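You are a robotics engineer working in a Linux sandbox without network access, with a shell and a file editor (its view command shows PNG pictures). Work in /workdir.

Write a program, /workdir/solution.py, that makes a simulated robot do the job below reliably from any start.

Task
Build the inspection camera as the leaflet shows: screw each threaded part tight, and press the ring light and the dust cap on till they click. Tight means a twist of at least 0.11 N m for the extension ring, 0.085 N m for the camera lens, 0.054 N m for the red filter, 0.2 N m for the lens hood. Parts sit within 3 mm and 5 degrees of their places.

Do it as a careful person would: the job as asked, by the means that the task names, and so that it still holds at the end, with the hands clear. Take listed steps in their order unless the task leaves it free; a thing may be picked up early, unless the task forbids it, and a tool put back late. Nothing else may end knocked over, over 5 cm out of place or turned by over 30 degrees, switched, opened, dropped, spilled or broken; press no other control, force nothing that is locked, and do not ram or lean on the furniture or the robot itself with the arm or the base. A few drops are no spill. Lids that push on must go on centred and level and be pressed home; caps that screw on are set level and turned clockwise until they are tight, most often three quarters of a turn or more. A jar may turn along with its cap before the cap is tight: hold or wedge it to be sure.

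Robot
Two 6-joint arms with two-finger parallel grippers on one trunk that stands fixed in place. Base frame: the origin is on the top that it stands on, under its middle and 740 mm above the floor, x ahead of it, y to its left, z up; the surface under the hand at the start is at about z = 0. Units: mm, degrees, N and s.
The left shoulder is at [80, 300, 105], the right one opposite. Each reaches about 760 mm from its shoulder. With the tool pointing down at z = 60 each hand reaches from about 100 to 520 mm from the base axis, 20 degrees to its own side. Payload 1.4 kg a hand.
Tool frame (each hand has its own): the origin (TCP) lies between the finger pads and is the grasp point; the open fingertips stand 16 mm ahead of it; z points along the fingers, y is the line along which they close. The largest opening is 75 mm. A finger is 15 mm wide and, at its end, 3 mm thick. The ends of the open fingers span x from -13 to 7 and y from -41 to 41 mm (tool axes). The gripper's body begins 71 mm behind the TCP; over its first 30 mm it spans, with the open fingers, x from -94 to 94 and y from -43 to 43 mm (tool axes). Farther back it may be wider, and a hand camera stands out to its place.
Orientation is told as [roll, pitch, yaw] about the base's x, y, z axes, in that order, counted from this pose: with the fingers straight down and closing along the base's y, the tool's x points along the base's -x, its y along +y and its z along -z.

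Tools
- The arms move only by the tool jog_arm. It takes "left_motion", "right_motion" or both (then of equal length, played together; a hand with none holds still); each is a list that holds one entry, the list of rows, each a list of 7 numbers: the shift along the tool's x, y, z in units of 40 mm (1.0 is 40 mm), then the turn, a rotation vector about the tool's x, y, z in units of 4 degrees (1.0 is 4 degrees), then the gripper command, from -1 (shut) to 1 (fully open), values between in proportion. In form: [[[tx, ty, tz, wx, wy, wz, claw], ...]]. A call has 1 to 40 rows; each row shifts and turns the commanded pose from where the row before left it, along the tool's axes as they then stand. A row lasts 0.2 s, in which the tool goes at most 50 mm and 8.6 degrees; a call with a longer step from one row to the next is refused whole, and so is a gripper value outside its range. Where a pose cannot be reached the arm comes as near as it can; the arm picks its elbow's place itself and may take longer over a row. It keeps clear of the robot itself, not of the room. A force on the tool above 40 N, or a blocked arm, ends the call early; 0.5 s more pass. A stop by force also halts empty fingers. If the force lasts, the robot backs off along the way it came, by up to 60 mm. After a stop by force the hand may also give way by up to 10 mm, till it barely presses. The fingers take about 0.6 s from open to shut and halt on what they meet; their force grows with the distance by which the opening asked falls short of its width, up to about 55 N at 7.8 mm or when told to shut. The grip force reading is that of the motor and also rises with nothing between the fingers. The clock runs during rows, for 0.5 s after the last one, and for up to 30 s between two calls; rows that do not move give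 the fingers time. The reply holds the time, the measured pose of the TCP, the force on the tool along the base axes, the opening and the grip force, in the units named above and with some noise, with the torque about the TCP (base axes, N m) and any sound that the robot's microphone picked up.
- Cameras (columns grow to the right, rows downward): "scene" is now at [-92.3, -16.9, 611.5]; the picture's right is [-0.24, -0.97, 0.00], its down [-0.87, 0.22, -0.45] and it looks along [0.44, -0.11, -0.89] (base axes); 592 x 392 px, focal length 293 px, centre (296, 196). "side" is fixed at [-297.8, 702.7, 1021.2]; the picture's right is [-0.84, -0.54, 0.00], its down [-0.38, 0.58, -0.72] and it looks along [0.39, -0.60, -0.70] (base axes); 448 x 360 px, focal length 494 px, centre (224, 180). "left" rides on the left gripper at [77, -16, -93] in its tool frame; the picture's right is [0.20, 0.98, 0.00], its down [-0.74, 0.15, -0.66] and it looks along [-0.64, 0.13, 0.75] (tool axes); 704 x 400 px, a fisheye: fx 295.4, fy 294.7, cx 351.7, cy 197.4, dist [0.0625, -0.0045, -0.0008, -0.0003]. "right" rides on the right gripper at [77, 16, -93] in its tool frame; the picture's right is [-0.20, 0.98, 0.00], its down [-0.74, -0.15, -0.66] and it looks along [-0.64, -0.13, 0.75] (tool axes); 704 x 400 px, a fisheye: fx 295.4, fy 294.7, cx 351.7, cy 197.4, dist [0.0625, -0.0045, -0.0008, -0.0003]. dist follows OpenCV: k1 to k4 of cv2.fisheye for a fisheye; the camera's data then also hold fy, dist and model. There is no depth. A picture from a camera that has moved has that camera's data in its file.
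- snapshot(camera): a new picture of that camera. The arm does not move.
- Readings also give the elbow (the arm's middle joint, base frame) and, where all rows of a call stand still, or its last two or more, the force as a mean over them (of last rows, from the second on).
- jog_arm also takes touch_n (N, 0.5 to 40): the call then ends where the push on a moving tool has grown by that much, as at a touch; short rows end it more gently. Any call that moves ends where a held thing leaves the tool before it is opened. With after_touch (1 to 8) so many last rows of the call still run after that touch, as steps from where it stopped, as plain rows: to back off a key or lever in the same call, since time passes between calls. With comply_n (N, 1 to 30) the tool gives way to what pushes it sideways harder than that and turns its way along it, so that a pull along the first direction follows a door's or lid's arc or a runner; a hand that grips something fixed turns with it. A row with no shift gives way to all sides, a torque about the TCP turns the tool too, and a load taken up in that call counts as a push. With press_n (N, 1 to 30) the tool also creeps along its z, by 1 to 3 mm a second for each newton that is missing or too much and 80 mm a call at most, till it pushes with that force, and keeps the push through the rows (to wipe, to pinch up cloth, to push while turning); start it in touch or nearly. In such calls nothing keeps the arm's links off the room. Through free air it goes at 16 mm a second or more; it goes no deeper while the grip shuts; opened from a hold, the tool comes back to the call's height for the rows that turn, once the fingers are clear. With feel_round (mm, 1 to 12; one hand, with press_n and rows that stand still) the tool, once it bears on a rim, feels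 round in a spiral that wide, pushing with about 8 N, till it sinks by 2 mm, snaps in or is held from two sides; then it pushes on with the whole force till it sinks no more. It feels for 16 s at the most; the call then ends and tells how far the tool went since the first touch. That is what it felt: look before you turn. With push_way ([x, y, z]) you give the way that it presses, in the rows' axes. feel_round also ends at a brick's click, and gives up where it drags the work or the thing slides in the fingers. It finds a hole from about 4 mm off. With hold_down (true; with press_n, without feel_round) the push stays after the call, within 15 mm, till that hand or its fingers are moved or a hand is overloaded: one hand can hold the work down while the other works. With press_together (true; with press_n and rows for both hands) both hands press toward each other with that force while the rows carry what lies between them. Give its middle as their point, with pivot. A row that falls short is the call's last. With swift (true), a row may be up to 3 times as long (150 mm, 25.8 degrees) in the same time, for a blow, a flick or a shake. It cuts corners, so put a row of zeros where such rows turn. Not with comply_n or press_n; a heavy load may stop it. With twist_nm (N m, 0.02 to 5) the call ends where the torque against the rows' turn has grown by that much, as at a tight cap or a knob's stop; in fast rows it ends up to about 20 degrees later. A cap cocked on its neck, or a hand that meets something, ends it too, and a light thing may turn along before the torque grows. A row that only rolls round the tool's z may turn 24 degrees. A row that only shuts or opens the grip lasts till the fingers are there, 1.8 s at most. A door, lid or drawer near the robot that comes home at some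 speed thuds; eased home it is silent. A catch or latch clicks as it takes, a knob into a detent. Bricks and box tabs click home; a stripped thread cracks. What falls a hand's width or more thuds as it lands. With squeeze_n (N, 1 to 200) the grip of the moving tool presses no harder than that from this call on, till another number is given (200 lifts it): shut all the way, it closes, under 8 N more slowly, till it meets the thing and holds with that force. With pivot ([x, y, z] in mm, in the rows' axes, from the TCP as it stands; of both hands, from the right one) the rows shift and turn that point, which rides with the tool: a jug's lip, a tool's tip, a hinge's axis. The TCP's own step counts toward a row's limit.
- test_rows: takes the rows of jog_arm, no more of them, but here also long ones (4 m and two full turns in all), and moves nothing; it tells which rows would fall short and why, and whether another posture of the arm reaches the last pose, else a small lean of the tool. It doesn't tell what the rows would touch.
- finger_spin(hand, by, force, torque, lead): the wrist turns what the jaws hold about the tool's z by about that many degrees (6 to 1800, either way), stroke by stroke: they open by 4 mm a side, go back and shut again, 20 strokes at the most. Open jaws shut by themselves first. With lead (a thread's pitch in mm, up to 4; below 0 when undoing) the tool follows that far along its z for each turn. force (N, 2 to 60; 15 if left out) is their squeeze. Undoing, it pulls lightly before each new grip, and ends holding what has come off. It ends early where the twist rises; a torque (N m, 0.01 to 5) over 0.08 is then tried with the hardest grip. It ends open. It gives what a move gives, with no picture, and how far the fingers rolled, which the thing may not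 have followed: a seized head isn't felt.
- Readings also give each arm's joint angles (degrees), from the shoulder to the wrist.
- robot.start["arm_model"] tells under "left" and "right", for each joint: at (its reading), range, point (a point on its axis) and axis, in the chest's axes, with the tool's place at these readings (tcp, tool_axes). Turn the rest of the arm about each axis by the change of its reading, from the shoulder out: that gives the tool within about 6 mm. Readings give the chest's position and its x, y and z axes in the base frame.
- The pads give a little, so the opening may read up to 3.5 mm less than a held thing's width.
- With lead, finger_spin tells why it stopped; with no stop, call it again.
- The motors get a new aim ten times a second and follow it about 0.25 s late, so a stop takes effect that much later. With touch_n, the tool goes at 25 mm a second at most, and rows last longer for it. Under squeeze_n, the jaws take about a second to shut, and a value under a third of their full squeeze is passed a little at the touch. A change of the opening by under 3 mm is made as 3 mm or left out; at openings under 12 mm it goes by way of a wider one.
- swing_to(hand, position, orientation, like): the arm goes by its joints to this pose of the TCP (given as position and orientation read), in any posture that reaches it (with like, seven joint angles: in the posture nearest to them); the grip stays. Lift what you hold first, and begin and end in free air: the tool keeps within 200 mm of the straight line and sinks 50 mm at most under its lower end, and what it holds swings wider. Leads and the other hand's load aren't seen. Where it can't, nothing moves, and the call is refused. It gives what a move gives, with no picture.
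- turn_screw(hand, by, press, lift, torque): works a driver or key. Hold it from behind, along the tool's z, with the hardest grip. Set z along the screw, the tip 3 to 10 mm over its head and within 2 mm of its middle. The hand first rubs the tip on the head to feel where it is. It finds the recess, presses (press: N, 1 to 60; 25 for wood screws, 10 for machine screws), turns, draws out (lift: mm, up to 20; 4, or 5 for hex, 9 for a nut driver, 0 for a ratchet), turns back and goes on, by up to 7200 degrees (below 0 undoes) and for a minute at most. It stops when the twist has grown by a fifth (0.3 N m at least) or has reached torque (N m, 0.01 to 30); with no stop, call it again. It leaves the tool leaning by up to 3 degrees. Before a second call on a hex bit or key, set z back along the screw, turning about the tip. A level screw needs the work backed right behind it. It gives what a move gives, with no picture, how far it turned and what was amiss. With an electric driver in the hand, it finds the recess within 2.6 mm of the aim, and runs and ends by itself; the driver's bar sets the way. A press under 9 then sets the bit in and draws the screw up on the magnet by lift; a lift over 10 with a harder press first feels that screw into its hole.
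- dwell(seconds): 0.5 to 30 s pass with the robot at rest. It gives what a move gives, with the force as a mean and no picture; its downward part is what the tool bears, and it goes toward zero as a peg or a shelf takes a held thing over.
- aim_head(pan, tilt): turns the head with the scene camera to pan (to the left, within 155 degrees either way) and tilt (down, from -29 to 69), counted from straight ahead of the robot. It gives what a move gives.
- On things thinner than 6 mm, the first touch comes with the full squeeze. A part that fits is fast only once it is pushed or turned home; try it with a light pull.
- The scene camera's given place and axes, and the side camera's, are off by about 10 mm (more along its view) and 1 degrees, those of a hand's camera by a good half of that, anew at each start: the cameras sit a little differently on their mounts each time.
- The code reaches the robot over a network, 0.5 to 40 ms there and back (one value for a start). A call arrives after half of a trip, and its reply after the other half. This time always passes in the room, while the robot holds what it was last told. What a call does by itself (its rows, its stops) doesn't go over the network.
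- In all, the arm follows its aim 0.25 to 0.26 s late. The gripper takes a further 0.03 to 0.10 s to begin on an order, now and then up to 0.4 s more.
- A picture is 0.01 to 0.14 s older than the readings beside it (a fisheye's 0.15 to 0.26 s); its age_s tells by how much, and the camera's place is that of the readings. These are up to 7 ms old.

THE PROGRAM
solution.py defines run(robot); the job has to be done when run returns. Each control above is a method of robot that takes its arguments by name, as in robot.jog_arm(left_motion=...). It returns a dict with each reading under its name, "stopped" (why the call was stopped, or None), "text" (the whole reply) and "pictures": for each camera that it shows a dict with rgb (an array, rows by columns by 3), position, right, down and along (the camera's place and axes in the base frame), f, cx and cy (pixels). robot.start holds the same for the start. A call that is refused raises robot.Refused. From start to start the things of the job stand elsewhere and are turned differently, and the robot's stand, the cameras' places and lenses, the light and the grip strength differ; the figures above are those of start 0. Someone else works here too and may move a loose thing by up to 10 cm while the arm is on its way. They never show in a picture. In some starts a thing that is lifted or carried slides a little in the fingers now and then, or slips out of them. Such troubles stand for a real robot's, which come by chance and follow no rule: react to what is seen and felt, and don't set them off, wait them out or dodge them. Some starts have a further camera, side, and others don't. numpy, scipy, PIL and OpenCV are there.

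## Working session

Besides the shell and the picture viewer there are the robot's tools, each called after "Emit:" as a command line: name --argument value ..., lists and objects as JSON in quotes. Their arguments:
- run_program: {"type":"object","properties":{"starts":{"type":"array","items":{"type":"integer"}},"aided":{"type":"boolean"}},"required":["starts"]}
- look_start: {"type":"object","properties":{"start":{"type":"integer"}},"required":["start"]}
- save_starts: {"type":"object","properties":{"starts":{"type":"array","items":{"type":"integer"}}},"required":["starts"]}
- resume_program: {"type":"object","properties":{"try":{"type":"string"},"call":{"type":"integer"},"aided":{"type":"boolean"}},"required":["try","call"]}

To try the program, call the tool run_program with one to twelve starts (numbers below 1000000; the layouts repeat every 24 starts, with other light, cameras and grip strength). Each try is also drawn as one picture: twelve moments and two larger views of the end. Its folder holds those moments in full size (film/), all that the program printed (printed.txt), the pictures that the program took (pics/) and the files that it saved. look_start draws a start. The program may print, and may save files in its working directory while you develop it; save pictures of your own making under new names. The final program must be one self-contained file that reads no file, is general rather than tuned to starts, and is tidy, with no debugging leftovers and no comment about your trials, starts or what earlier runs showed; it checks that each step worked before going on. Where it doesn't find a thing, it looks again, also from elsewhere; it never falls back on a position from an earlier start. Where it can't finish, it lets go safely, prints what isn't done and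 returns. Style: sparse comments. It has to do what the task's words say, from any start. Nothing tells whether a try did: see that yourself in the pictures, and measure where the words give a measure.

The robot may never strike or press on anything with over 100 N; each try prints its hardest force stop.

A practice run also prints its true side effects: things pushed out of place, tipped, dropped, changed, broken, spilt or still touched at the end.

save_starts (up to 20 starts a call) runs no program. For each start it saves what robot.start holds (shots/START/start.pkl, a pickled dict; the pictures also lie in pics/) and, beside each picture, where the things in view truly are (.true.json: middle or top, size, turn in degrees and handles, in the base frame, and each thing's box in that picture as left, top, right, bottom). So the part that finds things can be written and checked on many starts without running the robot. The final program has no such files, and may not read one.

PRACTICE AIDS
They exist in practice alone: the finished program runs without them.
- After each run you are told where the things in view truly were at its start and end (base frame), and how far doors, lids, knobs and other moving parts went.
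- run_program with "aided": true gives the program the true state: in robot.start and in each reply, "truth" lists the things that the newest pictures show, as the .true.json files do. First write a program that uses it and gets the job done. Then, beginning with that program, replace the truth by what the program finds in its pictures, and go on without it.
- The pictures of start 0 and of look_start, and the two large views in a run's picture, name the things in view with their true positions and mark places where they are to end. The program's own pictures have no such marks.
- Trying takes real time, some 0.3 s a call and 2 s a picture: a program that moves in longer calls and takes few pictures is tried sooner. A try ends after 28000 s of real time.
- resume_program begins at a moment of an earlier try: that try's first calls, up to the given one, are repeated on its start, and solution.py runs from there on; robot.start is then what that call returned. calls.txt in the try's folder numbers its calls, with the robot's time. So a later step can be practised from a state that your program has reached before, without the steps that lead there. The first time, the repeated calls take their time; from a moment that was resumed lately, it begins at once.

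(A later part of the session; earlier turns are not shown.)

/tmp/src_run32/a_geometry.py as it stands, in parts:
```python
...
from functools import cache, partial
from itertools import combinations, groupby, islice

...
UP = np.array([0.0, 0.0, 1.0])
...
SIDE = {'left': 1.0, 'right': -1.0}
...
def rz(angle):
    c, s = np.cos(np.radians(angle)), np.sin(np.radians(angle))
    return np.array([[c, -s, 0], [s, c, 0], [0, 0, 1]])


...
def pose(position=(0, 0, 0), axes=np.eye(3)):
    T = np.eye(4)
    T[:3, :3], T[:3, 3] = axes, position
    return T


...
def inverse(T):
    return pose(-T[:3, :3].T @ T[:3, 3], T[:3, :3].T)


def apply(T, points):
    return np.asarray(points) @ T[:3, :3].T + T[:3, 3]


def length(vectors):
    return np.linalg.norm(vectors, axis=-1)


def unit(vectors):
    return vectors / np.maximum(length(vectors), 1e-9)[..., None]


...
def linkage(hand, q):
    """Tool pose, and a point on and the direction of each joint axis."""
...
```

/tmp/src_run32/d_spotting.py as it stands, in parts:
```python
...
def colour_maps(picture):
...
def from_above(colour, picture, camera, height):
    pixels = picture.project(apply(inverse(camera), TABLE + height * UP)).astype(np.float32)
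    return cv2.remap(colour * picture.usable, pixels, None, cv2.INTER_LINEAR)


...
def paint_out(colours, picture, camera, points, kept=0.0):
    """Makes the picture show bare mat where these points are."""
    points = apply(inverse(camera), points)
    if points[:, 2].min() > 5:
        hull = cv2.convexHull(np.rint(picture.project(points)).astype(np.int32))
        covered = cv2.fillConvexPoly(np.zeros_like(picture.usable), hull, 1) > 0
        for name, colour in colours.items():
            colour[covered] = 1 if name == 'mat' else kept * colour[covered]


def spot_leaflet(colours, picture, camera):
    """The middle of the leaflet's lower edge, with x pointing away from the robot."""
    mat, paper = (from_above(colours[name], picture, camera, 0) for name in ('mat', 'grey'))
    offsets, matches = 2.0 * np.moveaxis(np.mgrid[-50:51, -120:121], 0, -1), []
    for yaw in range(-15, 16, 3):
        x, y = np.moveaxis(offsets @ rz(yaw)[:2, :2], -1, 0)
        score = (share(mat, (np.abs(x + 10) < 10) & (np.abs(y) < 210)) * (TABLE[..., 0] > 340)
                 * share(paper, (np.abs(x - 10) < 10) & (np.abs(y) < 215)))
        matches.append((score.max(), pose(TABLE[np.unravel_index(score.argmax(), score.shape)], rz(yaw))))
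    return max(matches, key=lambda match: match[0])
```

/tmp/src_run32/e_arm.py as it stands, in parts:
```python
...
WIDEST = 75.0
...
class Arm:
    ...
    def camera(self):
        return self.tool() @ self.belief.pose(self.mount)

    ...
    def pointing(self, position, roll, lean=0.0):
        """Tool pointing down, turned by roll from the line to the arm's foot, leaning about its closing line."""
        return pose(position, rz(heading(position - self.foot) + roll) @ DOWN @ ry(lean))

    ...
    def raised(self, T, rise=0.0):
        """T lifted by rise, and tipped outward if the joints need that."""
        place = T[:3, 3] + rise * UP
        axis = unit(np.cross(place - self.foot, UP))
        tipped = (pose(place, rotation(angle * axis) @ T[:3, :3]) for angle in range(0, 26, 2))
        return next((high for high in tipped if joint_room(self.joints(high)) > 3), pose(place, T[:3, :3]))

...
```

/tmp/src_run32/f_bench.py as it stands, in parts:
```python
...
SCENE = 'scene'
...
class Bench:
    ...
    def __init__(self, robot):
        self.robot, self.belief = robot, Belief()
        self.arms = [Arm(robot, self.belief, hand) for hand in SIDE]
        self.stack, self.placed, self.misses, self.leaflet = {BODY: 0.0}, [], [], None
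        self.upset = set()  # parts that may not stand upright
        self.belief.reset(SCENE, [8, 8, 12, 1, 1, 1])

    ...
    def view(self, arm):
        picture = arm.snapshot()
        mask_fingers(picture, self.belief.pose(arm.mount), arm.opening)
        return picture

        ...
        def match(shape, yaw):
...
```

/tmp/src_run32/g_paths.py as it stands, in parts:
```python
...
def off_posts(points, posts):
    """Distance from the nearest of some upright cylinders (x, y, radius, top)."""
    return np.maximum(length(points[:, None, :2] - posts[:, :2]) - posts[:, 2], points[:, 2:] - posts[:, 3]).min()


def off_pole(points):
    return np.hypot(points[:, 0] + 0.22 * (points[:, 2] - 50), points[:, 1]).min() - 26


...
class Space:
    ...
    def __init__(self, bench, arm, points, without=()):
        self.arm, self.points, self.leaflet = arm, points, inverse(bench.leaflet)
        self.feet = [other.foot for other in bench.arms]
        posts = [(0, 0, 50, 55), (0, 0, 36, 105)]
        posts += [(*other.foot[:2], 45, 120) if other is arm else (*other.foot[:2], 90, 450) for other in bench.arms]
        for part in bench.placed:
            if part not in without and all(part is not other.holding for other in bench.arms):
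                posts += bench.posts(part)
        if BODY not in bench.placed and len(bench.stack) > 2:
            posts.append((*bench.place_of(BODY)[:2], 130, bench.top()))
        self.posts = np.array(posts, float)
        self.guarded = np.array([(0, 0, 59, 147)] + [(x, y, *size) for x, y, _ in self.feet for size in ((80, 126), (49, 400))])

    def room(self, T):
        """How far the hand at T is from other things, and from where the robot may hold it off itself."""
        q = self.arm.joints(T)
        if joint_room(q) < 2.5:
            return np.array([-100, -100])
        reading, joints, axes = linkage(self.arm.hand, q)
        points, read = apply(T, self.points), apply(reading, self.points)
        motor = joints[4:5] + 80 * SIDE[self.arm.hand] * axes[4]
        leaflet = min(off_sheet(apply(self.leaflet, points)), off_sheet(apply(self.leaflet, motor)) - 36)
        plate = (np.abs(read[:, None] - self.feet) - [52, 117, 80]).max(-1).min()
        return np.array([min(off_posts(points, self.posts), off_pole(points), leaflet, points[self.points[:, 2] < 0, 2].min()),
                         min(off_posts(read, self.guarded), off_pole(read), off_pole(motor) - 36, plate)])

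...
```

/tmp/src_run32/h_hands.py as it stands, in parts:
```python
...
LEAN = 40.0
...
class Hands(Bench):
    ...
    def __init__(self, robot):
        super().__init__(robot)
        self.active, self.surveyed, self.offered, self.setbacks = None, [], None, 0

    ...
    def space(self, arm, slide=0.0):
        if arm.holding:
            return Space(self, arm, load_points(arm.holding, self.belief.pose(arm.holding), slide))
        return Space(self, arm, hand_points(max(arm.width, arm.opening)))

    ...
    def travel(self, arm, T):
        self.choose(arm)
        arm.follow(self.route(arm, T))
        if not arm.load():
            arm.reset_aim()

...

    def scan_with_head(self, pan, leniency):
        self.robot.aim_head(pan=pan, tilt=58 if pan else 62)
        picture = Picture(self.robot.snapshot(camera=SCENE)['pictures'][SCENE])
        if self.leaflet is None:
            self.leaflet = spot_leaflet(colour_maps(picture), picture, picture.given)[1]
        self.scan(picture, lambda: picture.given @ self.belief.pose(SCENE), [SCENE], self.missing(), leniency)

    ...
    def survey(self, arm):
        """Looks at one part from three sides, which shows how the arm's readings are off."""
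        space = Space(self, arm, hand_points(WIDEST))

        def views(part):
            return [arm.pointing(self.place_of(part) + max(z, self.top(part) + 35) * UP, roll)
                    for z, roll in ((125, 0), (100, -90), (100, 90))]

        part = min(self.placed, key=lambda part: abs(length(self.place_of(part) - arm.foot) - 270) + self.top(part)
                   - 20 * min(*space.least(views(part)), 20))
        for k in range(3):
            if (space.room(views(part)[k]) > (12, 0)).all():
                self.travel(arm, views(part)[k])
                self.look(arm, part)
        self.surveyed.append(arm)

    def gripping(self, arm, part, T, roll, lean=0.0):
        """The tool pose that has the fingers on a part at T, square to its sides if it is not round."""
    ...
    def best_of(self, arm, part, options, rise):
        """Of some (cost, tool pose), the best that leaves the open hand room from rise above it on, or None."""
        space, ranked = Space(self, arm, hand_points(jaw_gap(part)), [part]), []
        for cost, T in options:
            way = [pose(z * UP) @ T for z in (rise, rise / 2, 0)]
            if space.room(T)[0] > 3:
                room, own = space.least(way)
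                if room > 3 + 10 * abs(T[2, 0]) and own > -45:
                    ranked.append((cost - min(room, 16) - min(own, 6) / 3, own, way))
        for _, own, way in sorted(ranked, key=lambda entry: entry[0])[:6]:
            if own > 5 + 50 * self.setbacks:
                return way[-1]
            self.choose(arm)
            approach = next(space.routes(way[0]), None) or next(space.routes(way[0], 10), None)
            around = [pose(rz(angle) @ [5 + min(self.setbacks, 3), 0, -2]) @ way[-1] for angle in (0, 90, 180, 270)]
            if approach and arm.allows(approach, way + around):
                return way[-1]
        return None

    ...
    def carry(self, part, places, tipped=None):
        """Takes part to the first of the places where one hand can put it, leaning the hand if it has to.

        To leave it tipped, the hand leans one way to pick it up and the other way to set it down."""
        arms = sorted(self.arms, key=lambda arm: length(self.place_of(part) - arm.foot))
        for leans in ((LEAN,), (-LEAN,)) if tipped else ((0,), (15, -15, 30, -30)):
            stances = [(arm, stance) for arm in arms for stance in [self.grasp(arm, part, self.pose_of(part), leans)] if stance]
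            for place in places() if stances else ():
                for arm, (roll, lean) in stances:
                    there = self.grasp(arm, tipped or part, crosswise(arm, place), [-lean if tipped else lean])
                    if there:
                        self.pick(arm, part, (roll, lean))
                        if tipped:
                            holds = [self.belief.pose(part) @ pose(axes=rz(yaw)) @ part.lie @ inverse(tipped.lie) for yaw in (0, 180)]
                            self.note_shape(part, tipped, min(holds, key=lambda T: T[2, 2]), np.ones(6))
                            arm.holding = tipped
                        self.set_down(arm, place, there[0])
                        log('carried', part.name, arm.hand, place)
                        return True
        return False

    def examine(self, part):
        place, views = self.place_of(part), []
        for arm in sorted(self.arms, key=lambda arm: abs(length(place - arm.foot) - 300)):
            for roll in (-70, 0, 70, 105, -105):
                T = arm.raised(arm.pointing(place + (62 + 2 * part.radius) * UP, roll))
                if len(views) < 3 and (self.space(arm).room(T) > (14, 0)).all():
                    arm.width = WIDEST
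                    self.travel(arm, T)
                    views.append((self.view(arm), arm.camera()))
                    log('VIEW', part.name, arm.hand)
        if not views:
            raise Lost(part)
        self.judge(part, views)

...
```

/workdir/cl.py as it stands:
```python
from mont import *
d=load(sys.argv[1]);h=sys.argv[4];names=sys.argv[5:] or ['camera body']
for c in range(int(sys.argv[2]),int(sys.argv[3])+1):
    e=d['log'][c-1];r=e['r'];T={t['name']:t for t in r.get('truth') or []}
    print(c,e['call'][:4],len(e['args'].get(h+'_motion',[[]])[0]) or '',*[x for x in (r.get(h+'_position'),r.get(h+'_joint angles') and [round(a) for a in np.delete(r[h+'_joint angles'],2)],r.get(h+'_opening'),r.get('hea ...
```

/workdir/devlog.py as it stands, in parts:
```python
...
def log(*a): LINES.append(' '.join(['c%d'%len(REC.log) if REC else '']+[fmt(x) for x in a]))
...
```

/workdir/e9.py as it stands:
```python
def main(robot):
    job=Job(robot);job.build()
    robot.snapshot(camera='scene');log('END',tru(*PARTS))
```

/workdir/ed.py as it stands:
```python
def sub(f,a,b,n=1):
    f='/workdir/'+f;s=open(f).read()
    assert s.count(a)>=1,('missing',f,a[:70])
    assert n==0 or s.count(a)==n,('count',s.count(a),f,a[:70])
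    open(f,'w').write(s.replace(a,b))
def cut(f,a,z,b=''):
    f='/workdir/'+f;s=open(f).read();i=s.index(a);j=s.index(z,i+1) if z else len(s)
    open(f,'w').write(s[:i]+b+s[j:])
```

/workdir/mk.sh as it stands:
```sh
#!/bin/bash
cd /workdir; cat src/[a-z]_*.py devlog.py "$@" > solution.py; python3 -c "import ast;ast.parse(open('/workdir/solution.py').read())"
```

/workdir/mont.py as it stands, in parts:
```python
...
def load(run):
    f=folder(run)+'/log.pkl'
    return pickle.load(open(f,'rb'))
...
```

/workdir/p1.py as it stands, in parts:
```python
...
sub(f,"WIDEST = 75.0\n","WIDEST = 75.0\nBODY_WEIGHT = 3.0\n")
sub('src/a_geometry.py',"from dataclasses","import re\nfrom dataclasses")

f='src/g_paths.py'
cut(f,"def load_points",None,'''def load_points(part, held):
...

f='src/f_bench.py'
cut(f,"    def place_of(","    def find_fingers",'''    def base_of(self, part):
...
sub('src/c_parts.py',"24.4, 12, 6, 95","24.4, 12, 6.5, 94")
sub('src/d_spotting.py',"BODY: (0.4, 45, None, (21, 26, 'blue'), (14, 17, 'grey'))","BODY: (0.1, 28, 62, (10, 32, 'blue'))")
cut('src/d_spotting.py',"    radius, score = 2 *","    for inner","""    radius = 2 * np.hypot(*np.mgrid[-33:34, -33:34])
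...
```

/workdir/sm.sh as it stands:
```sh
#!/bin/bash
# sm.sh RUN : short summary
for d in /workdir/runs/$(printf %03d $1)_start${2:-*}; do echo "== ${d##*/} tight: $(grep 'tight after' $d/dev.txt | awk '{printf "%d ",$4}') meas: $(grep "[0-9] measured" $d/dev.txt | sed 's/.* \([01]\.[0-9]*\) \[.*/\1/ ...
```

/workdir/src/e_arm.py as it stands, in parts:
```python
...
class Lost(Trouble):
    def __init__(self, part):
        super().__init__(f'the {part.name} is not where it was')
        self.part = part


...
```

```bash
cd /workdir; export OMP_NUM_THREADS=1; python3 - <<'E'
from ed import *
f='src/h_hands.py'
sub(f,'''        if self.leaflet is None:
            self.leaflet = spot_leaflet(colour_maps(picture), picture, picture.given)[1]
''','''        if not pan:
            self.overview = picture
            self.find_leaflet()
''')
sub(f,'''    def scan_with_head(''','''    def find_leaflet(self):
        self.leaflet = spot_leaflet(self.overview, self.overview.given @ self.belief.pose(SCENE))

    def scan_with_head(''')
sub(f,"        self.surveyed.append(arm)\n","        self.surveyed.append(arm)\n        self.find_leaflet()\n")
sub(f,"self.active, self.surveyed, self.offered, self.setbacks = None, [], None, 0","self.active, self.offered, self.overview, self.setbacks = None, None, None, 0")
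sub(f,"[5 + min(self.setbacks, 3), 0, -2]) @ way[-1] for angle in (0, 90, 180, 270)]","[margin, 0, -2]) @ way[-1] for angle in (0, 90, 180, 270)]")
sub(f,"        for _, own, way in sorted(ranked","        margin = (5, 7, 3, 8, 1)[self.setbacks % 5]\n        for _, own, way in sorted(ranked")
sub(f,"((0,), (15, -15, 30, -30)):","((0,), (15, -15, 30, -30), (LEAN, -LEAN)):")
cut(f,"        for arm in sorted(self.arms, key=lambda arm: abs(length(place - arm.foot) - 300)):","        if not views:",'''        arms = sorted(self.arms, key=lambda arm: abs(length(place - arm.foot) - 300))
        for shift, arm, roll in product((0, 45, 90), arms, (-70, 0, 70, 105, -105)):
            inward = unit(arm.foot * 0.6 + [250, 0, 0] - place)
            T = arm.raised(arm.pointing(place + shift * inward + (62 + 2 * part.radius) * UP, roll))
            if len(views) < 3 and (self.space(arm).room(T) > (14, 0)).all():
                arm.width = WIDEST
                self.travel(arm, T)
                views.append((self.view(arm), arm.camera()))
                log('VIEW', part.name, arm.hand)
''')
sub('src/a_geometry.py','combinations, groupby, islice','combinations, groupby, islice, product')
f='src/f_bench.py'
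sub(f,"        self.upset = set()  #","        self.surveyed = []  # arms whose errors have been measured\n        self.upset = set()  #")
f='src/d_spotting.py'
sub(f,"def spot_leaflet(colours, picture, camera):","def spot_leaflet(picture, camera):")
sub(f,"    mat, paper = (from_above(colours[name]","    colours = colour_maps(picture)\n    mat, paper = (from_above(colours[name]")
sub(f,"rz(yaw))))\n    return max(matches, key=lambda match: match[0])","rz(yaw))))\n    return max(matches, key=lambda match: match[0])[1]")
sub(f,"colour[covered] = 1 if name == 'mat' else kept * colour[covered]","colour[covered] = {'mat': 1, 'any': 0}.get(name, kept * colour[covered])")
f='src/g_paths.py'
sub(f,"        self.arm, self.points, self.leaflet = arm, points, inverse(bench.leaflet)\n","        self.arm, self.points = arm, points\n        self.leaflet = pose([0 if bench.surveyed else 30, 0, 0]) @ inverse(bench.leaflet)\n")
sub(f,'''        return np.array([min(off_posts(points, self.posts), off_pole(points), leaflet, points[self.points[:, 2] < 0, 2].min()),''','''        table = points[self.points[:, 2] < 0, 2].min() + 6
        return np.array([min(off_posts(points, self.posts), off_pole(points), leaflet, table),''')
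E
for r in 25 26 27 28 32; do W=200 ./sm.sh $r | grep -A1 "left the tool" | grep TROUBLE | sed 's/ is not where it was//; s/^c[0-9]* TROUBLE the//'; done; grep -h "filter" runs/02[34]_*/dev.txt | grep -E "judged|RESULT|TROUBLE" | cut -c1-130; ls runs | grep -E '^02[234]' | tr '\n' ' '
```

```text
 camera lens lens 190,188,0 y-60 t0 | body 285,166,0 y60 t0
 diffuser ring ring 279,-120,0 y-21 t0 | body 159,19,0 y169 t0
 camera body ring 240,-56,0 y-5 t0 | body 157,25,0 y76 t180
 diffuser ring ring 294,-252,0 y86 t0 | body 207,14,0 y141 t0
 camera body ring 353,204,0 y-16 t0 | body 148,-50,0 y-79 t0
 diffuser ring ring 342,-220,0 y-44 t0 | body 152,17,0 y158 t0
 extension ring ring 230,-364,0 y76 t0 | body 292,-324,0 y-16 t0
 diffuser ring ring 186,-216,0 y70 t0 | body 193,-42,0 y-41 t0
 ring light light 192,-334,0 y137 t0 | body 180,11,0 y-46 t0
 camera lens lens 215,-18,-6 y149 t90 | body 314,-96,0 y68 t0
c297 judged red filter 180 0.83 [5.41 5.45 1.69] filter 287,85,0 y88 t0
c297 RESULT 0 filter 287,85,0 y88 t0
c307 judged red filter 0 0.75 [5.16 5.13 1.15] filter 287,85,0 y88 t0
c307 RESULT 1 filter 287,85,0 y88 t0
022_start24 022_start28 022_start30 022_start31 023_start48 023_start52 023_start54 023_start55 024_start24 
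```

```bash
cd /workdir; ./mk.sh e9.py; rm -rf /tmp/src_run33; cp -r src /tmp/src_run33
```

```text
(no output)
```

Emit:
run_program --starts '[82,87,88,89,90,91,92,93,94,95,96,106]' --aided true

```text
start 82: the program ran to its end; ended at 1211 s after 654 calls; force stops 0; side effects: none; picture: runs/033_start82/film.png
truly, at the start (base frame, mm): camera body middle [197.0, -54.0, 24.0], turned 41.0 degrees; diffuser ring middle [138.0, -243.0, 6.0], turned -1.0 degrees; extension ring middle [104.0, -28.0, 8.0], turned -78.0 degrees; camera lens middle [408.0, -2.0, 19.0], turned 18.0 degrees; red filter middle [240.0, 44.0, 6.0], turned -41.0 degrees; ring light middle [430.0, -123.0, 29.0], turned -140.0 degrees; lens hood middle [160.0, 87.0, 11.0], turned -158.0 degrees; dust cap middle [240.0, 183.0, 10.0], turned -107.0 degrees; leaflet middle [552.0, 168.0, 133.0], turned -89.0 degrees
truly, at the end (base frame, mm): camera body middle [205.0, -49.0, 24.0], turned -101.0 degrees; diffuser ring middle [200.0, -48.0, 100.0], turned 73.0 degrees; extension ring middle [201.0, -48.0, 52.0], turned -97.0 degrees; camera lens middle [201.0, -48.0, 75.0], turned -49.0 degrees; red filter middle [201.0, -48.0, 97.0], turned -75.0 degrees; ring light middle [201.0, -48.0, 71.0], turned -91.0 degrees; lens hood middle [201.0, -48.0, 104.0], turned 171.0 degrees; dust cap middle [201.0, -48.0, 120.0], turned 133.0 degrees; leaflet middle [552.0, 168.0, 133.0], turned -89.0 degrees
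The camera is built.

start 87: the program ran to its end; ended at 1048 s after 567 calls; force stops 0; side effects: none; picture: runs/033_start87/film.png
truly, at the start (base frame, mm): camera body middle [278.0, 6.0, 24.0], turned 174.0 degrees; diffuser ring middle [268.0, -90.0, 6.0], turned 20.0 degrees; extension ring middle [383.0, 103.0, 8.0], turned 139.0 degrees; camera lens middle [312.0, 89.0, 19.0], turned 163.0 degrees; red filter middle [238.0, 112.0, 6.0], turned 123.0 degrees; ring light middle [411.0, -43.0, 29.0], turned -139.0 degrees; lens hood middle [115.0, 62.0, 11.0], turned -96.0 degrees; dust cap middle [190.0, 217.0, 10.0], turned -61.0 degrees; leaflet middle [576.0, 58.0, 133.0], turned -88.0 degrees
truly, at the end (base frame, mm): camera body middle [232.0, 16.0, 24.0], turned 92.0 degrees; diffuser ring middle [237.0, 16.0, 100.0], turned 66.0 degrees; extension ring middle [237.0, 16.0, 52.0], turned -19.0 degrees; camera lens middle [237.0, 16.0, 75.0], turned 40.0 degrees; red filter middle [237.0, 16.0, 97.0], turned 92.0 degrees; ring light middle [237.0, 16.0, 71.0], turned -148.0 degrees; lens hood middle [237.0, 16.0, 104.0], turned 16.0 degrees; dust cap middle [237.0, 16.0, 120.0], turned -159.0 degrees
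The camera is built.

start 88: the program ran to its end; ended at 1179 s after 632 calls; force stops 0; side effects: none; picture: runs/033_start88/film.png
truly, at the start (base frame, mm): camera body middle [251.0, 66.0, 24.0], turned -126.0 degrees; diffuser ring middle [291.0, -253.0, 6.0], turned 94.0 degrees; extension ring middle [154.0, 198.0, 8.0], turned 148.0 degrees; camera lens middle [299.0, -105.0, 19.0], turned 66.0 degrees; red filter middle [349.0, -9.0, 6.0], turned 45.0 degrees; ring light middle [158.0, -182.0, 29.0], turned -166.0 degrees; lens hood middle [60.0, -84.0, 11.0], turned 172.0 degrees; dust cap middle [269.0, 262.0, 10.0], turned 58.0 degrees; leaflet middle [531.0, -122.0, 133.0], turned -92.0 degrees
truly, at the end (base frame, mm): camera body middle [195.0, 8.0, 24.0], turned -144.0 degrees; diffuser ring middle [192.0, 12.0, 100.0], turned 85.0 degrees; extension ring middle [192.0, 12.0, 52.0], turned 50.0 degrees; camera lens middle [192.0, 12.0, 75.0], turned 18.0 degrees; red filter middle [192.0, 12.0, 97.0], turned -16.0 degrees; ring light middle [192.0, 12.0, 71.0], turned -20.0 degrees; lens hood middle [192.0, 12.0, 104.0], turned -53.0 degrees; dust cap middle [192.0, 12.0, 120.0], turned -9.0 degrees; leaflet middle [531.0, -122.0, 133.0], turned -92.0 degrees
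The camera is built.

start 89: the program ran to its end; ended at 1036 s after 575 calls; force stops 0; side effects: none; picture: runs/033_start89/film.png
truly, at the start (base frame, mm): camera body middle [283.0, -20.0, 24.0], turned 150.0 degrees; diffuser ring middle [208.0, -261.0, 6.0], turned -109.0 degrees; extension ring middle [128.0, -67.0, 8.0], turned -32.0 degrees; camera lens middle [172.0, -134.0, 19.0], turned -33.0 degrees; red filter middle [362.0, -116.0, 6.0], turned 115.0 degrees; ring light middle [293.0, -204.0, 29.0], turned -49.0 degrees; lens hood middle [326.0, -310.0, 11.0], turned 102.0 degrees; dust cap middle [159.0, 0.0, 10.0], turned 176.0 degrees; leaflet middle [563.0, -65.0, 133.0], turned -92.0 degrees
truly, at the end (base frame, mm): camera body middle [257.0, -25.0, 24.0], turned 63.0 degrees; diffuser ring middle [260.0, -27.0, 100.0], turned -147.0 degrees; extension ring middle [261.0, -27.0, 52.0], turned -60.0 degrees; camera lens middle [261.0, -27.0, 75.0], turned -110.0 degrees; red filter middle [261.0, -27.0, 97.0], turned 83.0 degrees; ring light middle [261.0, -27.0, 71.0], turned -74.0 degrees; lens hood middle [261.0, -27.0, 104.0], turned 119.0 degrees; dust cap middle [261.0, -27.0, 120.0], turned 170.0 degrees
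The camera is built.

start 90: the program ran to its end; ended at 1146 s after 625 calls; force stops 0; side effects: none; picture: runs/033_start90/film.png
truly, at the start (base frame, mm): camera body middle [128.0, -118.0, 24.0], turned 160.0 degrees; diffuser ring middle [177.0, 70.0, 6.0], turned 105.0 degrees; extension ring middle [219.0, -82.0, 8.0], turned 85.0 degrees; camera lens middle [274.0, 303.0, 19.0], turned -44.0 degrees; red filter middle [245.0, 73.0, 6.0], turned 111.0 degrees; ring light middle [51.0, 131.0, 29.0], turned 71.0 degrees; lens hood middle [322.0, 64.0, 11.0], turned 62.0 degrees; dust cap middle [394.0, 343.0, 10.0], turned -71.0 degrees; leaflet middle [516.0, 36.0, 133.0], turned -87.0 degrees
truly, at the end (base frame, mm): camera body middle [248.0, 195.0, 24.0], turned 118.0 degrees; diffuser ring middle [252.0, 197.0, 100.0], turned 48.0 degrees; extension ring middle [252.0, 198.0, 52.0], turned -10.0 degrees; camera lens middle [252.0, 198.0, 75.0], turned -180.0 degrees; red filter middle [252.0, 198.0, 97.0], turned 109.0 degrees; ring light middle [252.0, 198.0, 71.0], turned 124.0 degrees; lens hood middle [252.0, 198.0, 104.0], turned 24.0 degrees; dust cap middle [252.0, 198.0, 120.0], turned 163.0 degrees
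The camera is built.

start 91: the program ran to its end; ended at 1127 s after 617 calls; force stops 0; side effects: none; picture: runs/033_start91/film.png
truly, at the start (base frame, mm): camera body middle [281.0, 163.0, 24.0], turned 79.0 degrees; diffuser ring middle [321.0, -91.0, 6.0], turned -105.0 degrees; extension ring middle [116.0, -184.0, 8.0], turned 144.0 degrees; camera lens middle [186.0, 187.0, 19.0], turned -63.0 degrees; red filter middle [372.0, -22.0, 6.0], turned 5.0 degrees; ring light middle [153.0, 10.0, 29.0], turned 162.0 degrees; lens hood middle [286.0, 2.0, 11.0], turned 63.0 degrees; dust cap middle [377.0, 116.0, 10.0], turned 137.0 degrees; leaflet middle [587.0, -84.0, 133.0], turned -90.0 degrees
truly, at the end (base frame, mm): camera body middle [296.0, 164.0, 24.0], turned -157.0 degrees; diffuser ring middle [294.0, 168.0, 100.0], turned -159.0 degrees; extension ring middle [294.0, 168.0, 52.0], turned -85.0 degrees; camera lens middle [294.0, 168.0, 75.0], turned 89.0 degrees; red filter middle [294.0, 168.0, 97.0], turned -166.0 degrees; ring light middle [294.0, 168.0, 71.0], turned -180.0 degrees; lens hood middle [294.0, 168.0, 104.0], turned 56.0 degrees; dust cap middle [294.0, 168.0, 120.0], turned 66.0 degrees
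The camera is built.

start 92: the program ran to its end; ended at 1132 s after 649 calls; force stops 0; side effects: none; picture: runs/033_start92/film.png
truly, at the start (base frame, mm): camera body middle [295.0, -55.0, 24.0], turned 94.0 degrees; diffuser ring middle [181.0, -323.0, 6.0], turned 16.0 degrees; extension ring middle [376.0, -100.0, 8.0], turned 173.0 degrees; camera lens middle [147.0, 164.0, 19.0], turned -153.0 degrees; red filter middle [408.0, 63.0, 6.0], turned 29.0 degrees; ring light middle [294.0, 123.0, 29.0], turned -52.0 degrees; lens hood middle [170.0, -59.0, 11.0], turned 163.0 degrees; dust cap middle [185.0, 281.0, 10.0], turned -67.0 degrees; leaflet middle [564.0, -124.0, 133.0], turned -89.0 degrees
truly, at the end (base frame, mm): camera body middle [187.0, 29.0, 24.0], turned -36.0 degrees; diffuser ring middle [184.0, 25.0, 100.0], turned 77.0 degrees; extension ring middle [184.0, 25.0, 52.0], turned 81.0 degrees; camera lens middle [184.0, 25.0, 75.0], turned 131.0 degrees; red filter middle [184.0, 25.0, 97.0], turned -60.0 degrees; ring light middle [184.0, 25.0, 71.0], turned -21.0 degrees; lens hood middle [184.0, 25.0, 104.0], turned -150.0 degrees; dust cap middle [184.0, 25.0, 120.0], turned -164.0 degrees
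The camera is built.

start 93: the program ran to its end; ended at 1365 s after 780 calls; force stops 0; side effects: none; picture: runs/033_start93/film.png
truly, at the start (base frame, mm): camera body middle [232.0, -71.0, 24.0], turned 64.0 degrees; diffuser ring middle [287.0, 79.0, 6.0], turned -124.0 degrees; extension ring middle [348.0, 9.0, 8.0], turned 17.0 degrees; camera lens middle [309.0, 227.0, 19.0], turned -20.0 degrees; red filter middle [400.0, 296.0, 6.0], turned -168.0 degrees; ring light middle [362.0, -85.0, 29.0], turned 25.0 degrees; lens hood middle [82.0, 93.0, 11.0], turned -149.0 degrees; dust cap middle [189.0, 89.0, 10.0], turned -19.0 degrees; leaflet middle [555.0, 153.0, 133.0], turned -96.0 degrees
truly, at the end (base frame, mm): camera body middle [211.0, -23.0, 24.0], turned -21.0 degrees; diffuser ring middle [209.0, -27.0, 100.0], turned -165.0 degrees; extension ring middle [209.0, -27.0, 52.0], turned -59.0 degrees; camera lens middle [209.0, -27.0, 75.0], turned -151.0 degrees; red filter middle [209.0, -27.0, 97.0], turned 62.0 degrees; ring light middle [209.0, -27.0, 71.0], turned -20.0 degrees; lens hood middle [209.0, -27.0, 104.0], turned -135.0 degrees; dust cap middle [209.0, -27.0, 120.0], turned -97.0 degrees; leaflet middle [555.0, 153.0, 133.0], turned -96.0 degrees
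The camera is built.

start 94: the program ran to its end; ended at 1093 s after 580 calls; force stops 0; side effects: none; picture: runs/033_start94/film.png
truly, at the start (base frame, mm): camera body middle [280.0, 201.0, 24.0], turned -19.0 degrees; diffuser ring middle [351.0, -313.0, 6.0], turned 173.0 degrees; extension ring middle [294.0, 29.0, 8.0], turned -114.0 degrees; camera lens middle [408.0, -116.0, 19.0], turned -143.0 degrees; red filter middle [237.0, -14.0, 6.0], turned -74.0 degrees; ring light middle [313.0, -127.0, 29.0], turned -162.0 degrees; lens hood middle [234.0, -245.0, 11.0], turned 146.0 degrees; dust cap middle [379.0, 83.0, 10.0], turned -155.0 degrees; leaflet middle [568.0, -133.0, 133.0], turned -86.0 degrees
truly, at the end (base frame, mm): camera body middle [151.0, 42.0, 24.0], turned 166.0 degrees; diffuser ring middle [152.0, 46.0, 100.0], turned 165.0 degrees; extension ring middle [152.0, 46.0, 52.0], turned 92.0 degrees; camera lens middle [152.0, 46.0, 75.0], turned 167.0 degrees; red filter middle [152.0, 46.0, 97.0], turned -152.0 degrees; ring light middle [152.0, 46.0, 71.0], turned 138.0 degrees; lens hood middle [152.0, 46.0, 104.0], turned 157.0 degrees; dust cap middle [152.0, 46.0, 120.0], turned 98.0 degrees; leaflet middle [568.0, -133.0, 133.0], turned -86.0 degrees
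The camera is built.

start 95: the program ran to its end; ended at 1073 s after 574 calls; force stops 0; side effects: none; picture: runs/033_start95/film.png
truly, at the start (base frame, mm): camera body middle [393.0, -154.0, 24.0], turned -112.0 degrees; diffuser ring middle [253.0, 99.0, 6.0], turned 121.0 degrees; extension ring middle [256.0, 189.0, 8.0], turned 145.0 degrees; camera lens middle [90.0, 12.0, 19.0], turned -170.0 degrees; red filter middle [280.0, -8.0, 6.0], turned -89.0 degrees; ring light middle [292.0, -234.0, 29.0], turned -49.0 degrees; lens hood middle [208.0, -135.0, 11.0], turned -141.0 degrees; dust cap middle [328.0, 199.0, 10.0], turned 171.0 degrees; leaflet middle [591.0, 44.0, 133.0], turned -90.0 degrees
truly, at the end (base frame, mm): camera body middle [183.0, -22.0, 24.0], turned -116.0 degrees; diffuser ring middle [179.0, -20.0, 100.0], turned 22.0 degrees; extension ring middle [179.0, -20.0, 52.0], turned 3.0 degrees; camera lens middle [179.0, -20.0, 75.0], turned -156.0 degrees; red filter middle [179.0, -20.0, 97.0], turned -101.0 degrees; ring light middle [179.0, -20.0, 71.0], turned -51.0 degrees; lens hood middle [179.0, -20.0, 104.0], turned -150.0 degrees; dust cap middle [179.0, -20.0, 120.0], turned 50.0 degrees
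The camera is built.

start 96: the program ran to its end; ended at 1129 s after 624 calls; force stops 0; side effects: none; picture: runs/033_start96/film.png
truly, at the start (base frame, mm): camera body middle [89.0, -106.0, 24.0], turned 114.0 degrees; diffuser ring middle [378.0, -255.0, 6.0], turned 76.0 degrees; extension ring middle [168.0, 156.0, 8.0], turned 165.0 degrees; camera lens middle [395.0, -145.0, 19.0], turned 46.0 degrees; red filter middle [291.0, 92.0, 6.0], turned -101.0 degrees; ring light middle [376.0, -381.0, 29.0], turned 28.0 degrees; lens hood middle [325.0, -163.0, 11.0], turned -89.0 degrees; dust cap middle [263.0, 14.0, 10.0], turned -123.0 degrees; leaflet middle [571.0, -112.0, 133.0], turned -89.0 degrees
truly, at the end (base frame, mm): camera body middle [183.0, -23.0, 24.0], turned 152.0 degrees; diffuser ring middle [185.0, -19.0, 100.0], turned 69.0 degrees; extension ring middle [185.0, -19.0, 52.0], turned 41.0 degrees; camera lens middle [185.0, -19.0, 75.0], turned 60.0 degrees; red filter middle [185.0, -19.0, 97.0], turned -180.0 degrees; ring light middle [185.0, -19.0, 71.0], turned 64.0 degrees; lens hood middle [185.0, -19.0, 104.0], turned -125.0 degrees; dust cap middle [185.0, -19.0, 120.0], turned -150.0 degrees
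The camera is built.

start 106: the program ran to its end; ended at 1139 s after 631 calls; force stops 0; side effects: none; picture: runs/033_start106/film.png
truly, at the start (base frame, mm): camera body middle [197.0, -54.0, 24.0], turned 41.0 degrees; diffuser ring middle [138.0, -243.0, 6.0], turned -1.0 degrees; extension ring middle [104.0, -28.0, 8.0], turned -78.0 degrees; camera lens middle [408.0, -2.0, 19.0], turned 18.0 degrees; red filter middle [240.0, 44.0, 6.0], turned -41.0 degrees; ring light middle [430.0, -123.0, 29.0], turned -140.0 degrees; lens hood middle [160.0, 87.0, 11.0], turned -158.0 degrees; dust cap middle [240.0, 183.0, 10.0], turned -107.0 degrees; leaflet middle [552.0, 168.0, 133.0], turned -89.0 degrees
truly, at the end (base frame, mm): camera body middle [206.0, -48.0, 24.0], turned -72.0 degrees; extension ring middle [202.0, -50.0, 52.0], turned -70.0 degrees; camera lens middle [202.0, -50.0, 75.0], turned -21.0 degrees; red filter middle [202.0, -50.0, 97.0], turned -109.0 degrees; ring light middle [202.0, -50.0, 71.0], turned -161.0 degrees; lens hood middle [202.0, -50.0, 104.0], turned 158.0 degrees; dust cap middle [202.0, -50.0, 120.0], turned 147.0 degrees; leaflet middle [552.0, 168.0, 133.0], turned -89.0 degrees
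The camera is built.
```

```bash
cd /workdir; ./sm.sh 33
```

```text
== 033_start106 tight: 1037 1037 1060 1079  meas: 0.88 0.99 1.00 1.00 0.99 1.00 1.00  unsettled 3 short 7 carried difri dusca 
== 033_start82 tight: 1038 1082 1061 1079  meas: 0.95 0.99 1.00 0.99 0.99 0.98 1.00  unsettled 1 short 7 carried rinli difri dusca 
c348 TROUBLE the ring light is not where it was light 475,-91,0 y-141 t0 | body 199,-47,0 y-85 t0
c443   ! jog_arm  {'the right forearm leant on something, up to 7 N': ''}
== 033_start87 tight: 1060 1060 1060 1078  meas: 0.93 0.99 0.99 0.98 0.98 1.00 1.00  unsettled 2 short 0 carried cambo 
== 033_start88 tight: 1037 1037 1061 1079  meas: 0.92 0.92 1.00 0.99 1.00 1.00 1.00  unsettled 2 short 0 carried cambo cambo dusca 
== 033_start89 tight: 1037 1036 1061 1078  meas: 0.85 0.95 1.00 0.96 0.99 1.00 1.00  unsettled 0 short 0 carried cambo 
== 033_start90 tight: 1037 1037 1047 1103  meas: 0.83 1.00 1.00 0.96 0.99 1.00 1.00  unsettled 2 short 0 carried cambo 
== 033_start91 tight: 1038 1061 1181 1080  meas: 0.81 0.98 0.99 0.95 0.99 0.99 1.00  unsettled 3 short 6 carried extri 
== 033_start92 tight: 1061 1061 1060 1079  meas: 0.83 0.97 1.00 0.99 1.00 1.00 1.00  unsettled 3 short 14 carried cambo lenho dusca 
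c15 TROUBLE the ring light is not where it was ring 376,-100,0 y173 t0 | body 299,-55,0 y94 t0
== 033_start93 tight: 1037 1037 1060 1078  meas: 0.82 0.99 0.99 0.24 0.97 0.87 0.96 0.98 1.00  unsettled 1 short 0 carried cambo rinli 
c364   ! jog_arm stopped in row 7 (right hand): the held thing left the tool
c365 TROUBLE the ring light is not where it was light 320,-33,-11 y-9 t90 | body 206,-27,0 y-2 t0
c399   ! jog_arm stopped in row 7 (right hand): the held thing left the tool
c400 TROUBLE the ring light is not where it was light 319,-53,-7 y-28 t90 | body 206,-27,0 y-2 t0
c482 TROUBLE the ring light has slid in the fingers light 196,-90,122 y26 t2 | body 206,-27,0 y-2 t0
c566   ! jog_arm stopped in row 5 (left hand): the held thing left the tool
c567 TROUBLE the diffuser ring is not where it was ring 278,65,0 y-135 t0 | body 206,-27,0 y-2 t0
== 033_start94 tight: 1061 1036 1061 1103  meas: 0.88 0.88 0.98 0.96 1.00 1.00 1.00  unsettled 0 short 0 carried cambo rinli 
== 033_start95 tight: 1037 1036 1061 1079  meas: 0.90 0.93 1.00 0.98 0.95 1.00 1.00  unsettled 0 short 2 carried cambo 
== 033_start96 tight: 1037 1037 1060 1126  meas: 0.83 0.98 0.96 0.97 1.00 0.98 1.00  unsettled 0 short 1 carried cambo 
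c32 GONE lens 440,-104,0 y40 t0
c53   ! jog_arm stopped in row 6 (right hand): the held thing left the tool
c54 TROUBLE the camera body is not where it was ring 168,156,0 y165 t0 | body 104,-42,0 y106 t0
c478 TROUBLE the lens hood has slid in the fingers hood 181,-82,120 y-55 t1 | body 187,-21,0 y166 t0
```

```bash
cd /workdir; export OMP_NUM_THREADS=1; python3 cl.py 33.82 434 453 right "camera body" | cut -c1-130; cat > t_arm.py <<'E'
from fr import *
from mont import load
d=load('33.82')
for c in (443,445):
    r=d['log'][c-1]['r']
    if 'right_position' not in r: continue
    q=np.delete(r['right_joint angles'],2);T,P,A=linkage('right',q);print(c,q,r['right_ft_force']);print(P.round(),A[4]);print('stack top in tool',apply(inverse(T),[193,-43,100]))
E
python3 t_arm.py; grep -l leant runs/0*/dev.txt
```

```text
434 snap  ring 0.88
435 jog_ 5 [133.3, -228.0, 5.8] [36, 16, 132, 65, 86, 2] 70.4 ([203.0, -47.0, 24.0], 0)
436 jog_ 2 [133.4, -228.1, 5.9] [36, 16, 132, 65, 86, 2] 47.2 ([203.0, -47.0, 24.0], 0)
437 jog_ 6 [136.0, -226.0, 29.0] [37, 12, 130, 71, 86, 2] 47.2 ([203.0, -47.0, 24.0], 0)
438 snap 
439 test 26 ([203.0, -47.0, 24.0], 0)
440 jog_ 29 [210.4, -179.9, 40.8] [79, 2, 140, 56, 124, -56] 47.2 ([203.0, -47.0, 24.0], 0)
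441 swin  [210.7, -179.8, 40.6] [79, 2, 140, 56, 124, -56] 47.2 ([203.0, -47.0, 24.0], 0)
442 snap 
443 jog_ 5 [209.0, -178.6, 21.4] [79, 5, 142, 51, 124, -56] 47.2 ([203.0, -47.0, 24.0], 0)
444 jog_ 7 [210.0, -179.3, 16.0] [79, 6, 142, 49, 124, -56] 47.2 ([203.0, -47.0, 24.0], 0)
445 jog_ 4 [210.2, -176.0, 15.3] [79, 6, 142, 48, 124, -56] 47.2 ([203.0, -47.0, 24.0], 0)
446 jog_ 2 [210.1, -178.1, 16.3] [79, 6, 142, 49, 125, -56] 47.2 ([203.0, -47.0, 24.0], 0)
447 jog_ 2 [210.8, -176.0, 17.0] [79, 6, 142, 49, 125, -56] 71.2 ([203.0, -47.0, 24.0], 0)
448 jog_ 7 [211.9, -173.9, 46.3] [79, 1, 139, 57, 125, -56] 71.2 ([203.0, -47.0, 24.0], 0)
449 snap  ring 0.98
450 jog_ 10 [228.5, -179.6, 94.7] [48, -23, 130, 66, 91, -94] 71.2 ([203.0, -47.0, 24.0], 0)
451 swin  [228.5, -179.4, 94.4] [49, -23, 130, 66, 91, -94] 71.2 ([203.0, -47.0, 24.0], 0)
452 snap  ring 0.97
453 jog_ 8 [229.4, -181.3, 38.1] [48, -19, 141, 52, 91, -94] 71.2 ([203.0, -47.0, 24.0], 0)
443 [ 79.4   4.9 141.8  50.6 124.4 -56. ] [0.4, 0.5, 0.9]
[[  60. -300.  105.]
 [  64. -280.  105.]
 [  68. -258.  368.]
 [ 102.  -77.  196.]
 [  98.  -98.  126.]
 [  98.  -98.  126.]] [-0.18 -0.94  0.3 ]
stack top in tool [ -30.95 -100.74 -116.66]
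445 [ 79.2   5.9 142.4  48.1 124.4 -56.4] [2.2, 0.1, 7.5]
[[  60. -300.  105.]
 [  64. -280.  105.]
 [  69. -254.  368.]
 [ 103.  -77.  191.]
 [  99.  -98.  120.]
 [  99.  -98.  120.]] [-0.18 -0.94  0.28]
stack top in tool [ -27.67  -99.69 -120.73]
runs/024_start24/dev.txt
runs/033_start82/dev.txt
```

```bash
cd /workdir; export OMP_NUM_THREADS=1; grep leant runs/024_start24/dev.txt; cat > t_arm.py <<'E'
from fr import *
from mont import load
for run in('24.24','33.82'):
  d=load(run);tr={}
  for i,e in enumerate(d['log']):
    r=e['r'];old=dict(tr);tr.update({t['name']:t['centre'] for t in r.get('truth') or []})
    for k in r:
      if 'leant' in k:
        h='right' if 'right' in k else 'left';q=np.delete(r[h+'_joint angles'],2);T,P,A=linkage(h,q)
        print(run,i+1,k,q,'tcp',T[:3,3].round(),'j3',P[3].round(),'wrist',P[4].round(),'motor',(P[4]+80*SIDE[h]*A[4]).round());print('  ',tr,[n for n in tr if tr[n]!=old.get(n)])
E
python3 t_arm.py; ls runs/033_start82/film | head -20; grep -E "^44[0-5] " runs/033_start82/calls.txt
```

```text
c172   ! jog_arm  {'the right forearm leant on something, up to 7 N': ''}
c174   ! jog_arm  {'the right forearm leant on something, up to 7 N': ''}
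c175   ! jog_arm  {'the right forearm leant on something, up to 7 N': ''}
c176   ! jog_arm  {'the right forearm leant on something, up to 7 N': ''}
c177   ! jog_arm  {'the right forearm leant on something, up to 9 N': ''}
c178   ! jog_arm  {'the right forearm leant on something, up to 12 N': ''}
c179   ! jog_arm  {'the right forearm leant on something, up to 5 N': ''}
c180   ! jog_arm  {'the right forearm leant on something, up to 5 N': ''}
c181   ! jog_arm  {'the right forearm leant on something, up to 6 N': ''}
c182   ! jog_arm  {'the right forearm leant on something, up to 4 N': ''}
24.24 172 the right forearm leant on something, up to 7 N [20.7 41.3 84.5 73.5 54.3 54.3] tcp [335. -61.  40.] j3 [ 460. -149.  209.] wrist [ 438. -157.  139.] motor [ 508. -131.  112.]
   {'camera body': [89.0, -106.0, 24.0], 'diffuser ring': [378.0, -255.0, 6.0], 'extension ring': [238.0, 180.0, 8.0], 'camera lens': [334.0, -63.0, 16.0], 'red filter': [293.0, 94.0, 6.0], 'ring light': [376.0, -381.0, 29.0], 'lens hood': [325.0, -163.0, 11.0], 'dust cap': [263.0, 14.0, 10.0], 'leaflet': [573.0, -112.0, 133.0]} ['leaflet']
24.24 174 the right forearm leant on something, up to 7 N [20.8 41.3 84.7 73.1 54.2 53.9] tcp [335. -61.  39.] j3 [ 460. -148.  208.] wrist [ 437. -157.  138.] motor [ 508. -130.  112.]
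   {'camera body': [89.0, -106.0, 24.0], 'diffuser ring': [378.0, -255.0, 6.0], 'extension ring': [238.0, 180.0, 8.0], 'camera lens': [334.0, -63.0, 16.0], 'red filter': [293.0, 94.0, 6.0], 'ring light': [376.0, -381.0, 29.0], 'lens hood': [325.0, -163.0, 11.0], 'dust cap': [263.0, 14.0, 10.0], 'leaflet': [573.0, -112.0, 133.0]} []
24.24 175 the right forearm leant on something, up to 7 N [20.7 41.3 84.7 73.1 54.2 53.9] tcp [335. -61.  39.] j3 [ 460. -149.  208.] wrist [ 437. -157.  138.] motor [ 508. -131.  112.]
   {'camera body': [89.0, -106.0, 24.0], 'diffuser ring': [378.0, -255.0, 6.0], 'extension ring': [238.0, 180.0, 8.0], 'camera lens': [334.0, -63.0, 16.0], 'red filter': [293.0, 94.0, 6.0], 'ring light': [376.0, -381.0, 29.0], 'lens hood': [325.0, -163.0, 11.0], 'dust cap': [263.0, 14.0, 10.0], 'leaflet': [573.0, -112.0, 133.0]} []
24.24 176 the right forearm leant on something, up to 7 N [20.8 41.4 84.7 73.1 54.2 53.9] tcp [335. -61.  38.] j3 [ 460. -148.  207.] wrist [ 437. -157.  137.] motor [ 508. -130.  111.]
   {'camera body': [89.0, -106.0, 24.0], 'diffuser ring': [378.0, -255.0, 6.0], 'extension ring': [238.0, 180.0, 8.0], 'camera lens': [334.0, -63.0, 16.0], 'red filter': [293.0, 94.0, 6.0], 'ring light': [376.0, -381.0, 29.0], 'lens hood': [325.0, -163.0, 11.0], 'dust cap': [263.0, 14.0, 10.0], 'leaflet': [573.0, -112.0, 133.0]} []
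24.24 177 the right forearm leant on something, up to 9 N [20.8 41.4 84.8 72.9 54.2 53.9] tcp [335. -61.  38.] j3 [ 460. -148.  207.] wrist [ 437. -157.  137.] motor [ 508. -130.  111.]
   {'camera body': [89.0, -106.0, 24.0], 'diffuser ring': [378.0, -255.0, 6.0], 'extension ring': [238.0, 180.0, 8.0], 'camera lens': [334.0, -63.0, 16.0], 'red filter': [293.0, 94.0, 6.0], 'ring light': [376.0, -381.0, 29.0], 'lens hood': [325.0, -163.0, 11.0], 'dust cap': [263.0, 14.0, 10.0], 'leaflet': [574.0, -112.0, 133.0]} ['leaflet']
24.24 178 the right forearm leant on something, up to 12 N [21.  42.3 84.5 73.4 54.2 53.9] tcp [333. -60.  34.] j3 [ 461. -146.  202.] wrist [ 437. -155.  132.] motor [ 507. -128.  104.]
   {'camera body': [89.0, -106.0, 24.0], 'diffuser ring': [378.0, -255.0, 6.0], 'extension ring': [238.0, 180.0, 8.0], 'camera lens': [334.0, -63.0, 16.0], 'red filter': [293.0, 94.0, 6.0], 'ring light': [376.0, -381.0, 29.0], 'lens hood': [325.0, -163.0, 11.0], 'dust cap': [263.0, 14.0, 10.0], 'leaflet': [577.0, -111.0, 133.0]} ['leaflet']
24.24 179 the right forearm leant on something, up to 5 N [20.8 42.3 84.6 73.3 54.2 53.9] tcp [333. -61.  34.] j3 [ 462. -147.  201.] wrist [ 438. -157.  132.] motor [ 508. -130.  104.]
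   {'camera body': [89.0, -106.0, 24.0], 'diffuser ring': [378.0, -255.0, 6.0], 'extension ring': [238.0, 180.0, 8.0], 'camera lens': [334.0, -63.0, 16.0], 'red filter': [293.0, 94.0, 6.0], 'ring light': [376.0, -381.0, 29.0], 'lens hood': [325.0, -163.0, 11.0], 'dust cap': [263.0, 14.0, 10.0], 'leaflet': [577.0, -111.0, 133.0]} []
24.24 180 the right forearm leant on something, up to 5 N [20.9 42.3 84.6 73.3 54.2 53.9] tcp [333. -61.  34.] j3 [ 461. -147.  201.] wrist [ 437. -156.  132.] motor [ 508. -129.  104.]
   {'camera body': [89.0, -106.0, 24.0], 'diffuser ring': [378.0, -255.0, 6.0], 'extension ring': [238.0, 180.0, 8.0], 'camera lens': [334.0, -63.0, 16.0], 'red filter': [293.0, 94.0, 6.0], 'ring light': [376.0, -381.0, 29.0], 'lens hood': [325.0, -163.0, 11.0], 'dust cap': [263.0, 14.0, 10.0], 'leaflet': [577.0, -111.0, 133.0]} []
24.24 181 the right forearm leant on something, up to 6 N [20.9 42.4 84.6 73.3 54.2 53.9] tcp [333. -61.  33.] j3 [ 462. -147.  200.] wrist [ 438. -156.  131.] motor [ 508. -129.  103.]
   {'camera body': [89.0, -106.0, 24.0], 'diffuser ring': [378.0, -255.0, 6.0], 'extension ring': [238.0, 180.0, 8.0], 'camera lens': [334.0, -63.0, 16.0], 'red filter': [293.0, 94.0, 6.0], 'ring light': [376.0, -381.0, 29.0], 'lens hood': [325.0, -163.0, 11.0], 'dust cap': [263.0, 14.0, 10.0], 'leaflet': [577.0, -111.0, 133.0]} []
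24.24 182 the right forearm leant on something, up to 4 N [20.8 42.4 84.6 73.3 54.3 53.9] tcp [333. -62.  33.] j3 [ 462. -147.  200.] wrist [ 438. -156.  131.] motor [ 508. -130.  103.]
   {'camera body': [89.0, -106.0, 24.0], 'diffuser ring': [378.0, -255.0, 6.0], 'extension ring': [238.0, 180.0, 8.0], 'camera lens': [335.0, -63.0, 16.0], 'red filter': [293.0, 94.0, 6.0], 'ring light': [376.0, -381.0, 29.0], 'lens hood': [325.0, -163.0, 11.0], 'dust cap': [263.0, 14.0, 10.0], 'leaflet': [577.0, -111.0, 133.0]} ['camera lens']
33.82 443 the right forearm leant on something, up to 7 N [ 79.4   4.9 141.8  50.6 124.4 -56. ] tcp [ 209. -178.   22.] j3 [102. -77. 196.] wrist [ 98. -98. 126.] motor [112. -23. 102.]
   {'camera body': [203.0, -47.0, 24.0], 'diffuser ring': [231.0, -209.0, 12.0], 'extension ring': [198.0, -47.0, 52.0], 'camera lens': [198.0, -47.0, 75.0], 'red filter': [198.0, -47.0, 97.0], 'ring light': [199.0, -47.0, 71.0], 'lens hood': [160.0, 87.0, 11.0], 'dust cap': [240.0, 183.0, 10.0], 'leaflet': [552.0, 168.0, 133.0]} ['diffuser ring', 'ring light']
00_0s.png
01_37s.png
02_94s.png
03_146s.png
04_204s.png
05_322s.png
06_456s.png
07_699s.png
08_792s.png
09_930s.png
10_1147s.png
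11_1211s.png
440 837.8 s jog_arm
441 838.6 s swing_to
442 838.6 s snapshot
443 840.2 s jog_arm
444 842.1 s jog_arm
445 843.5 s jog_arm
```

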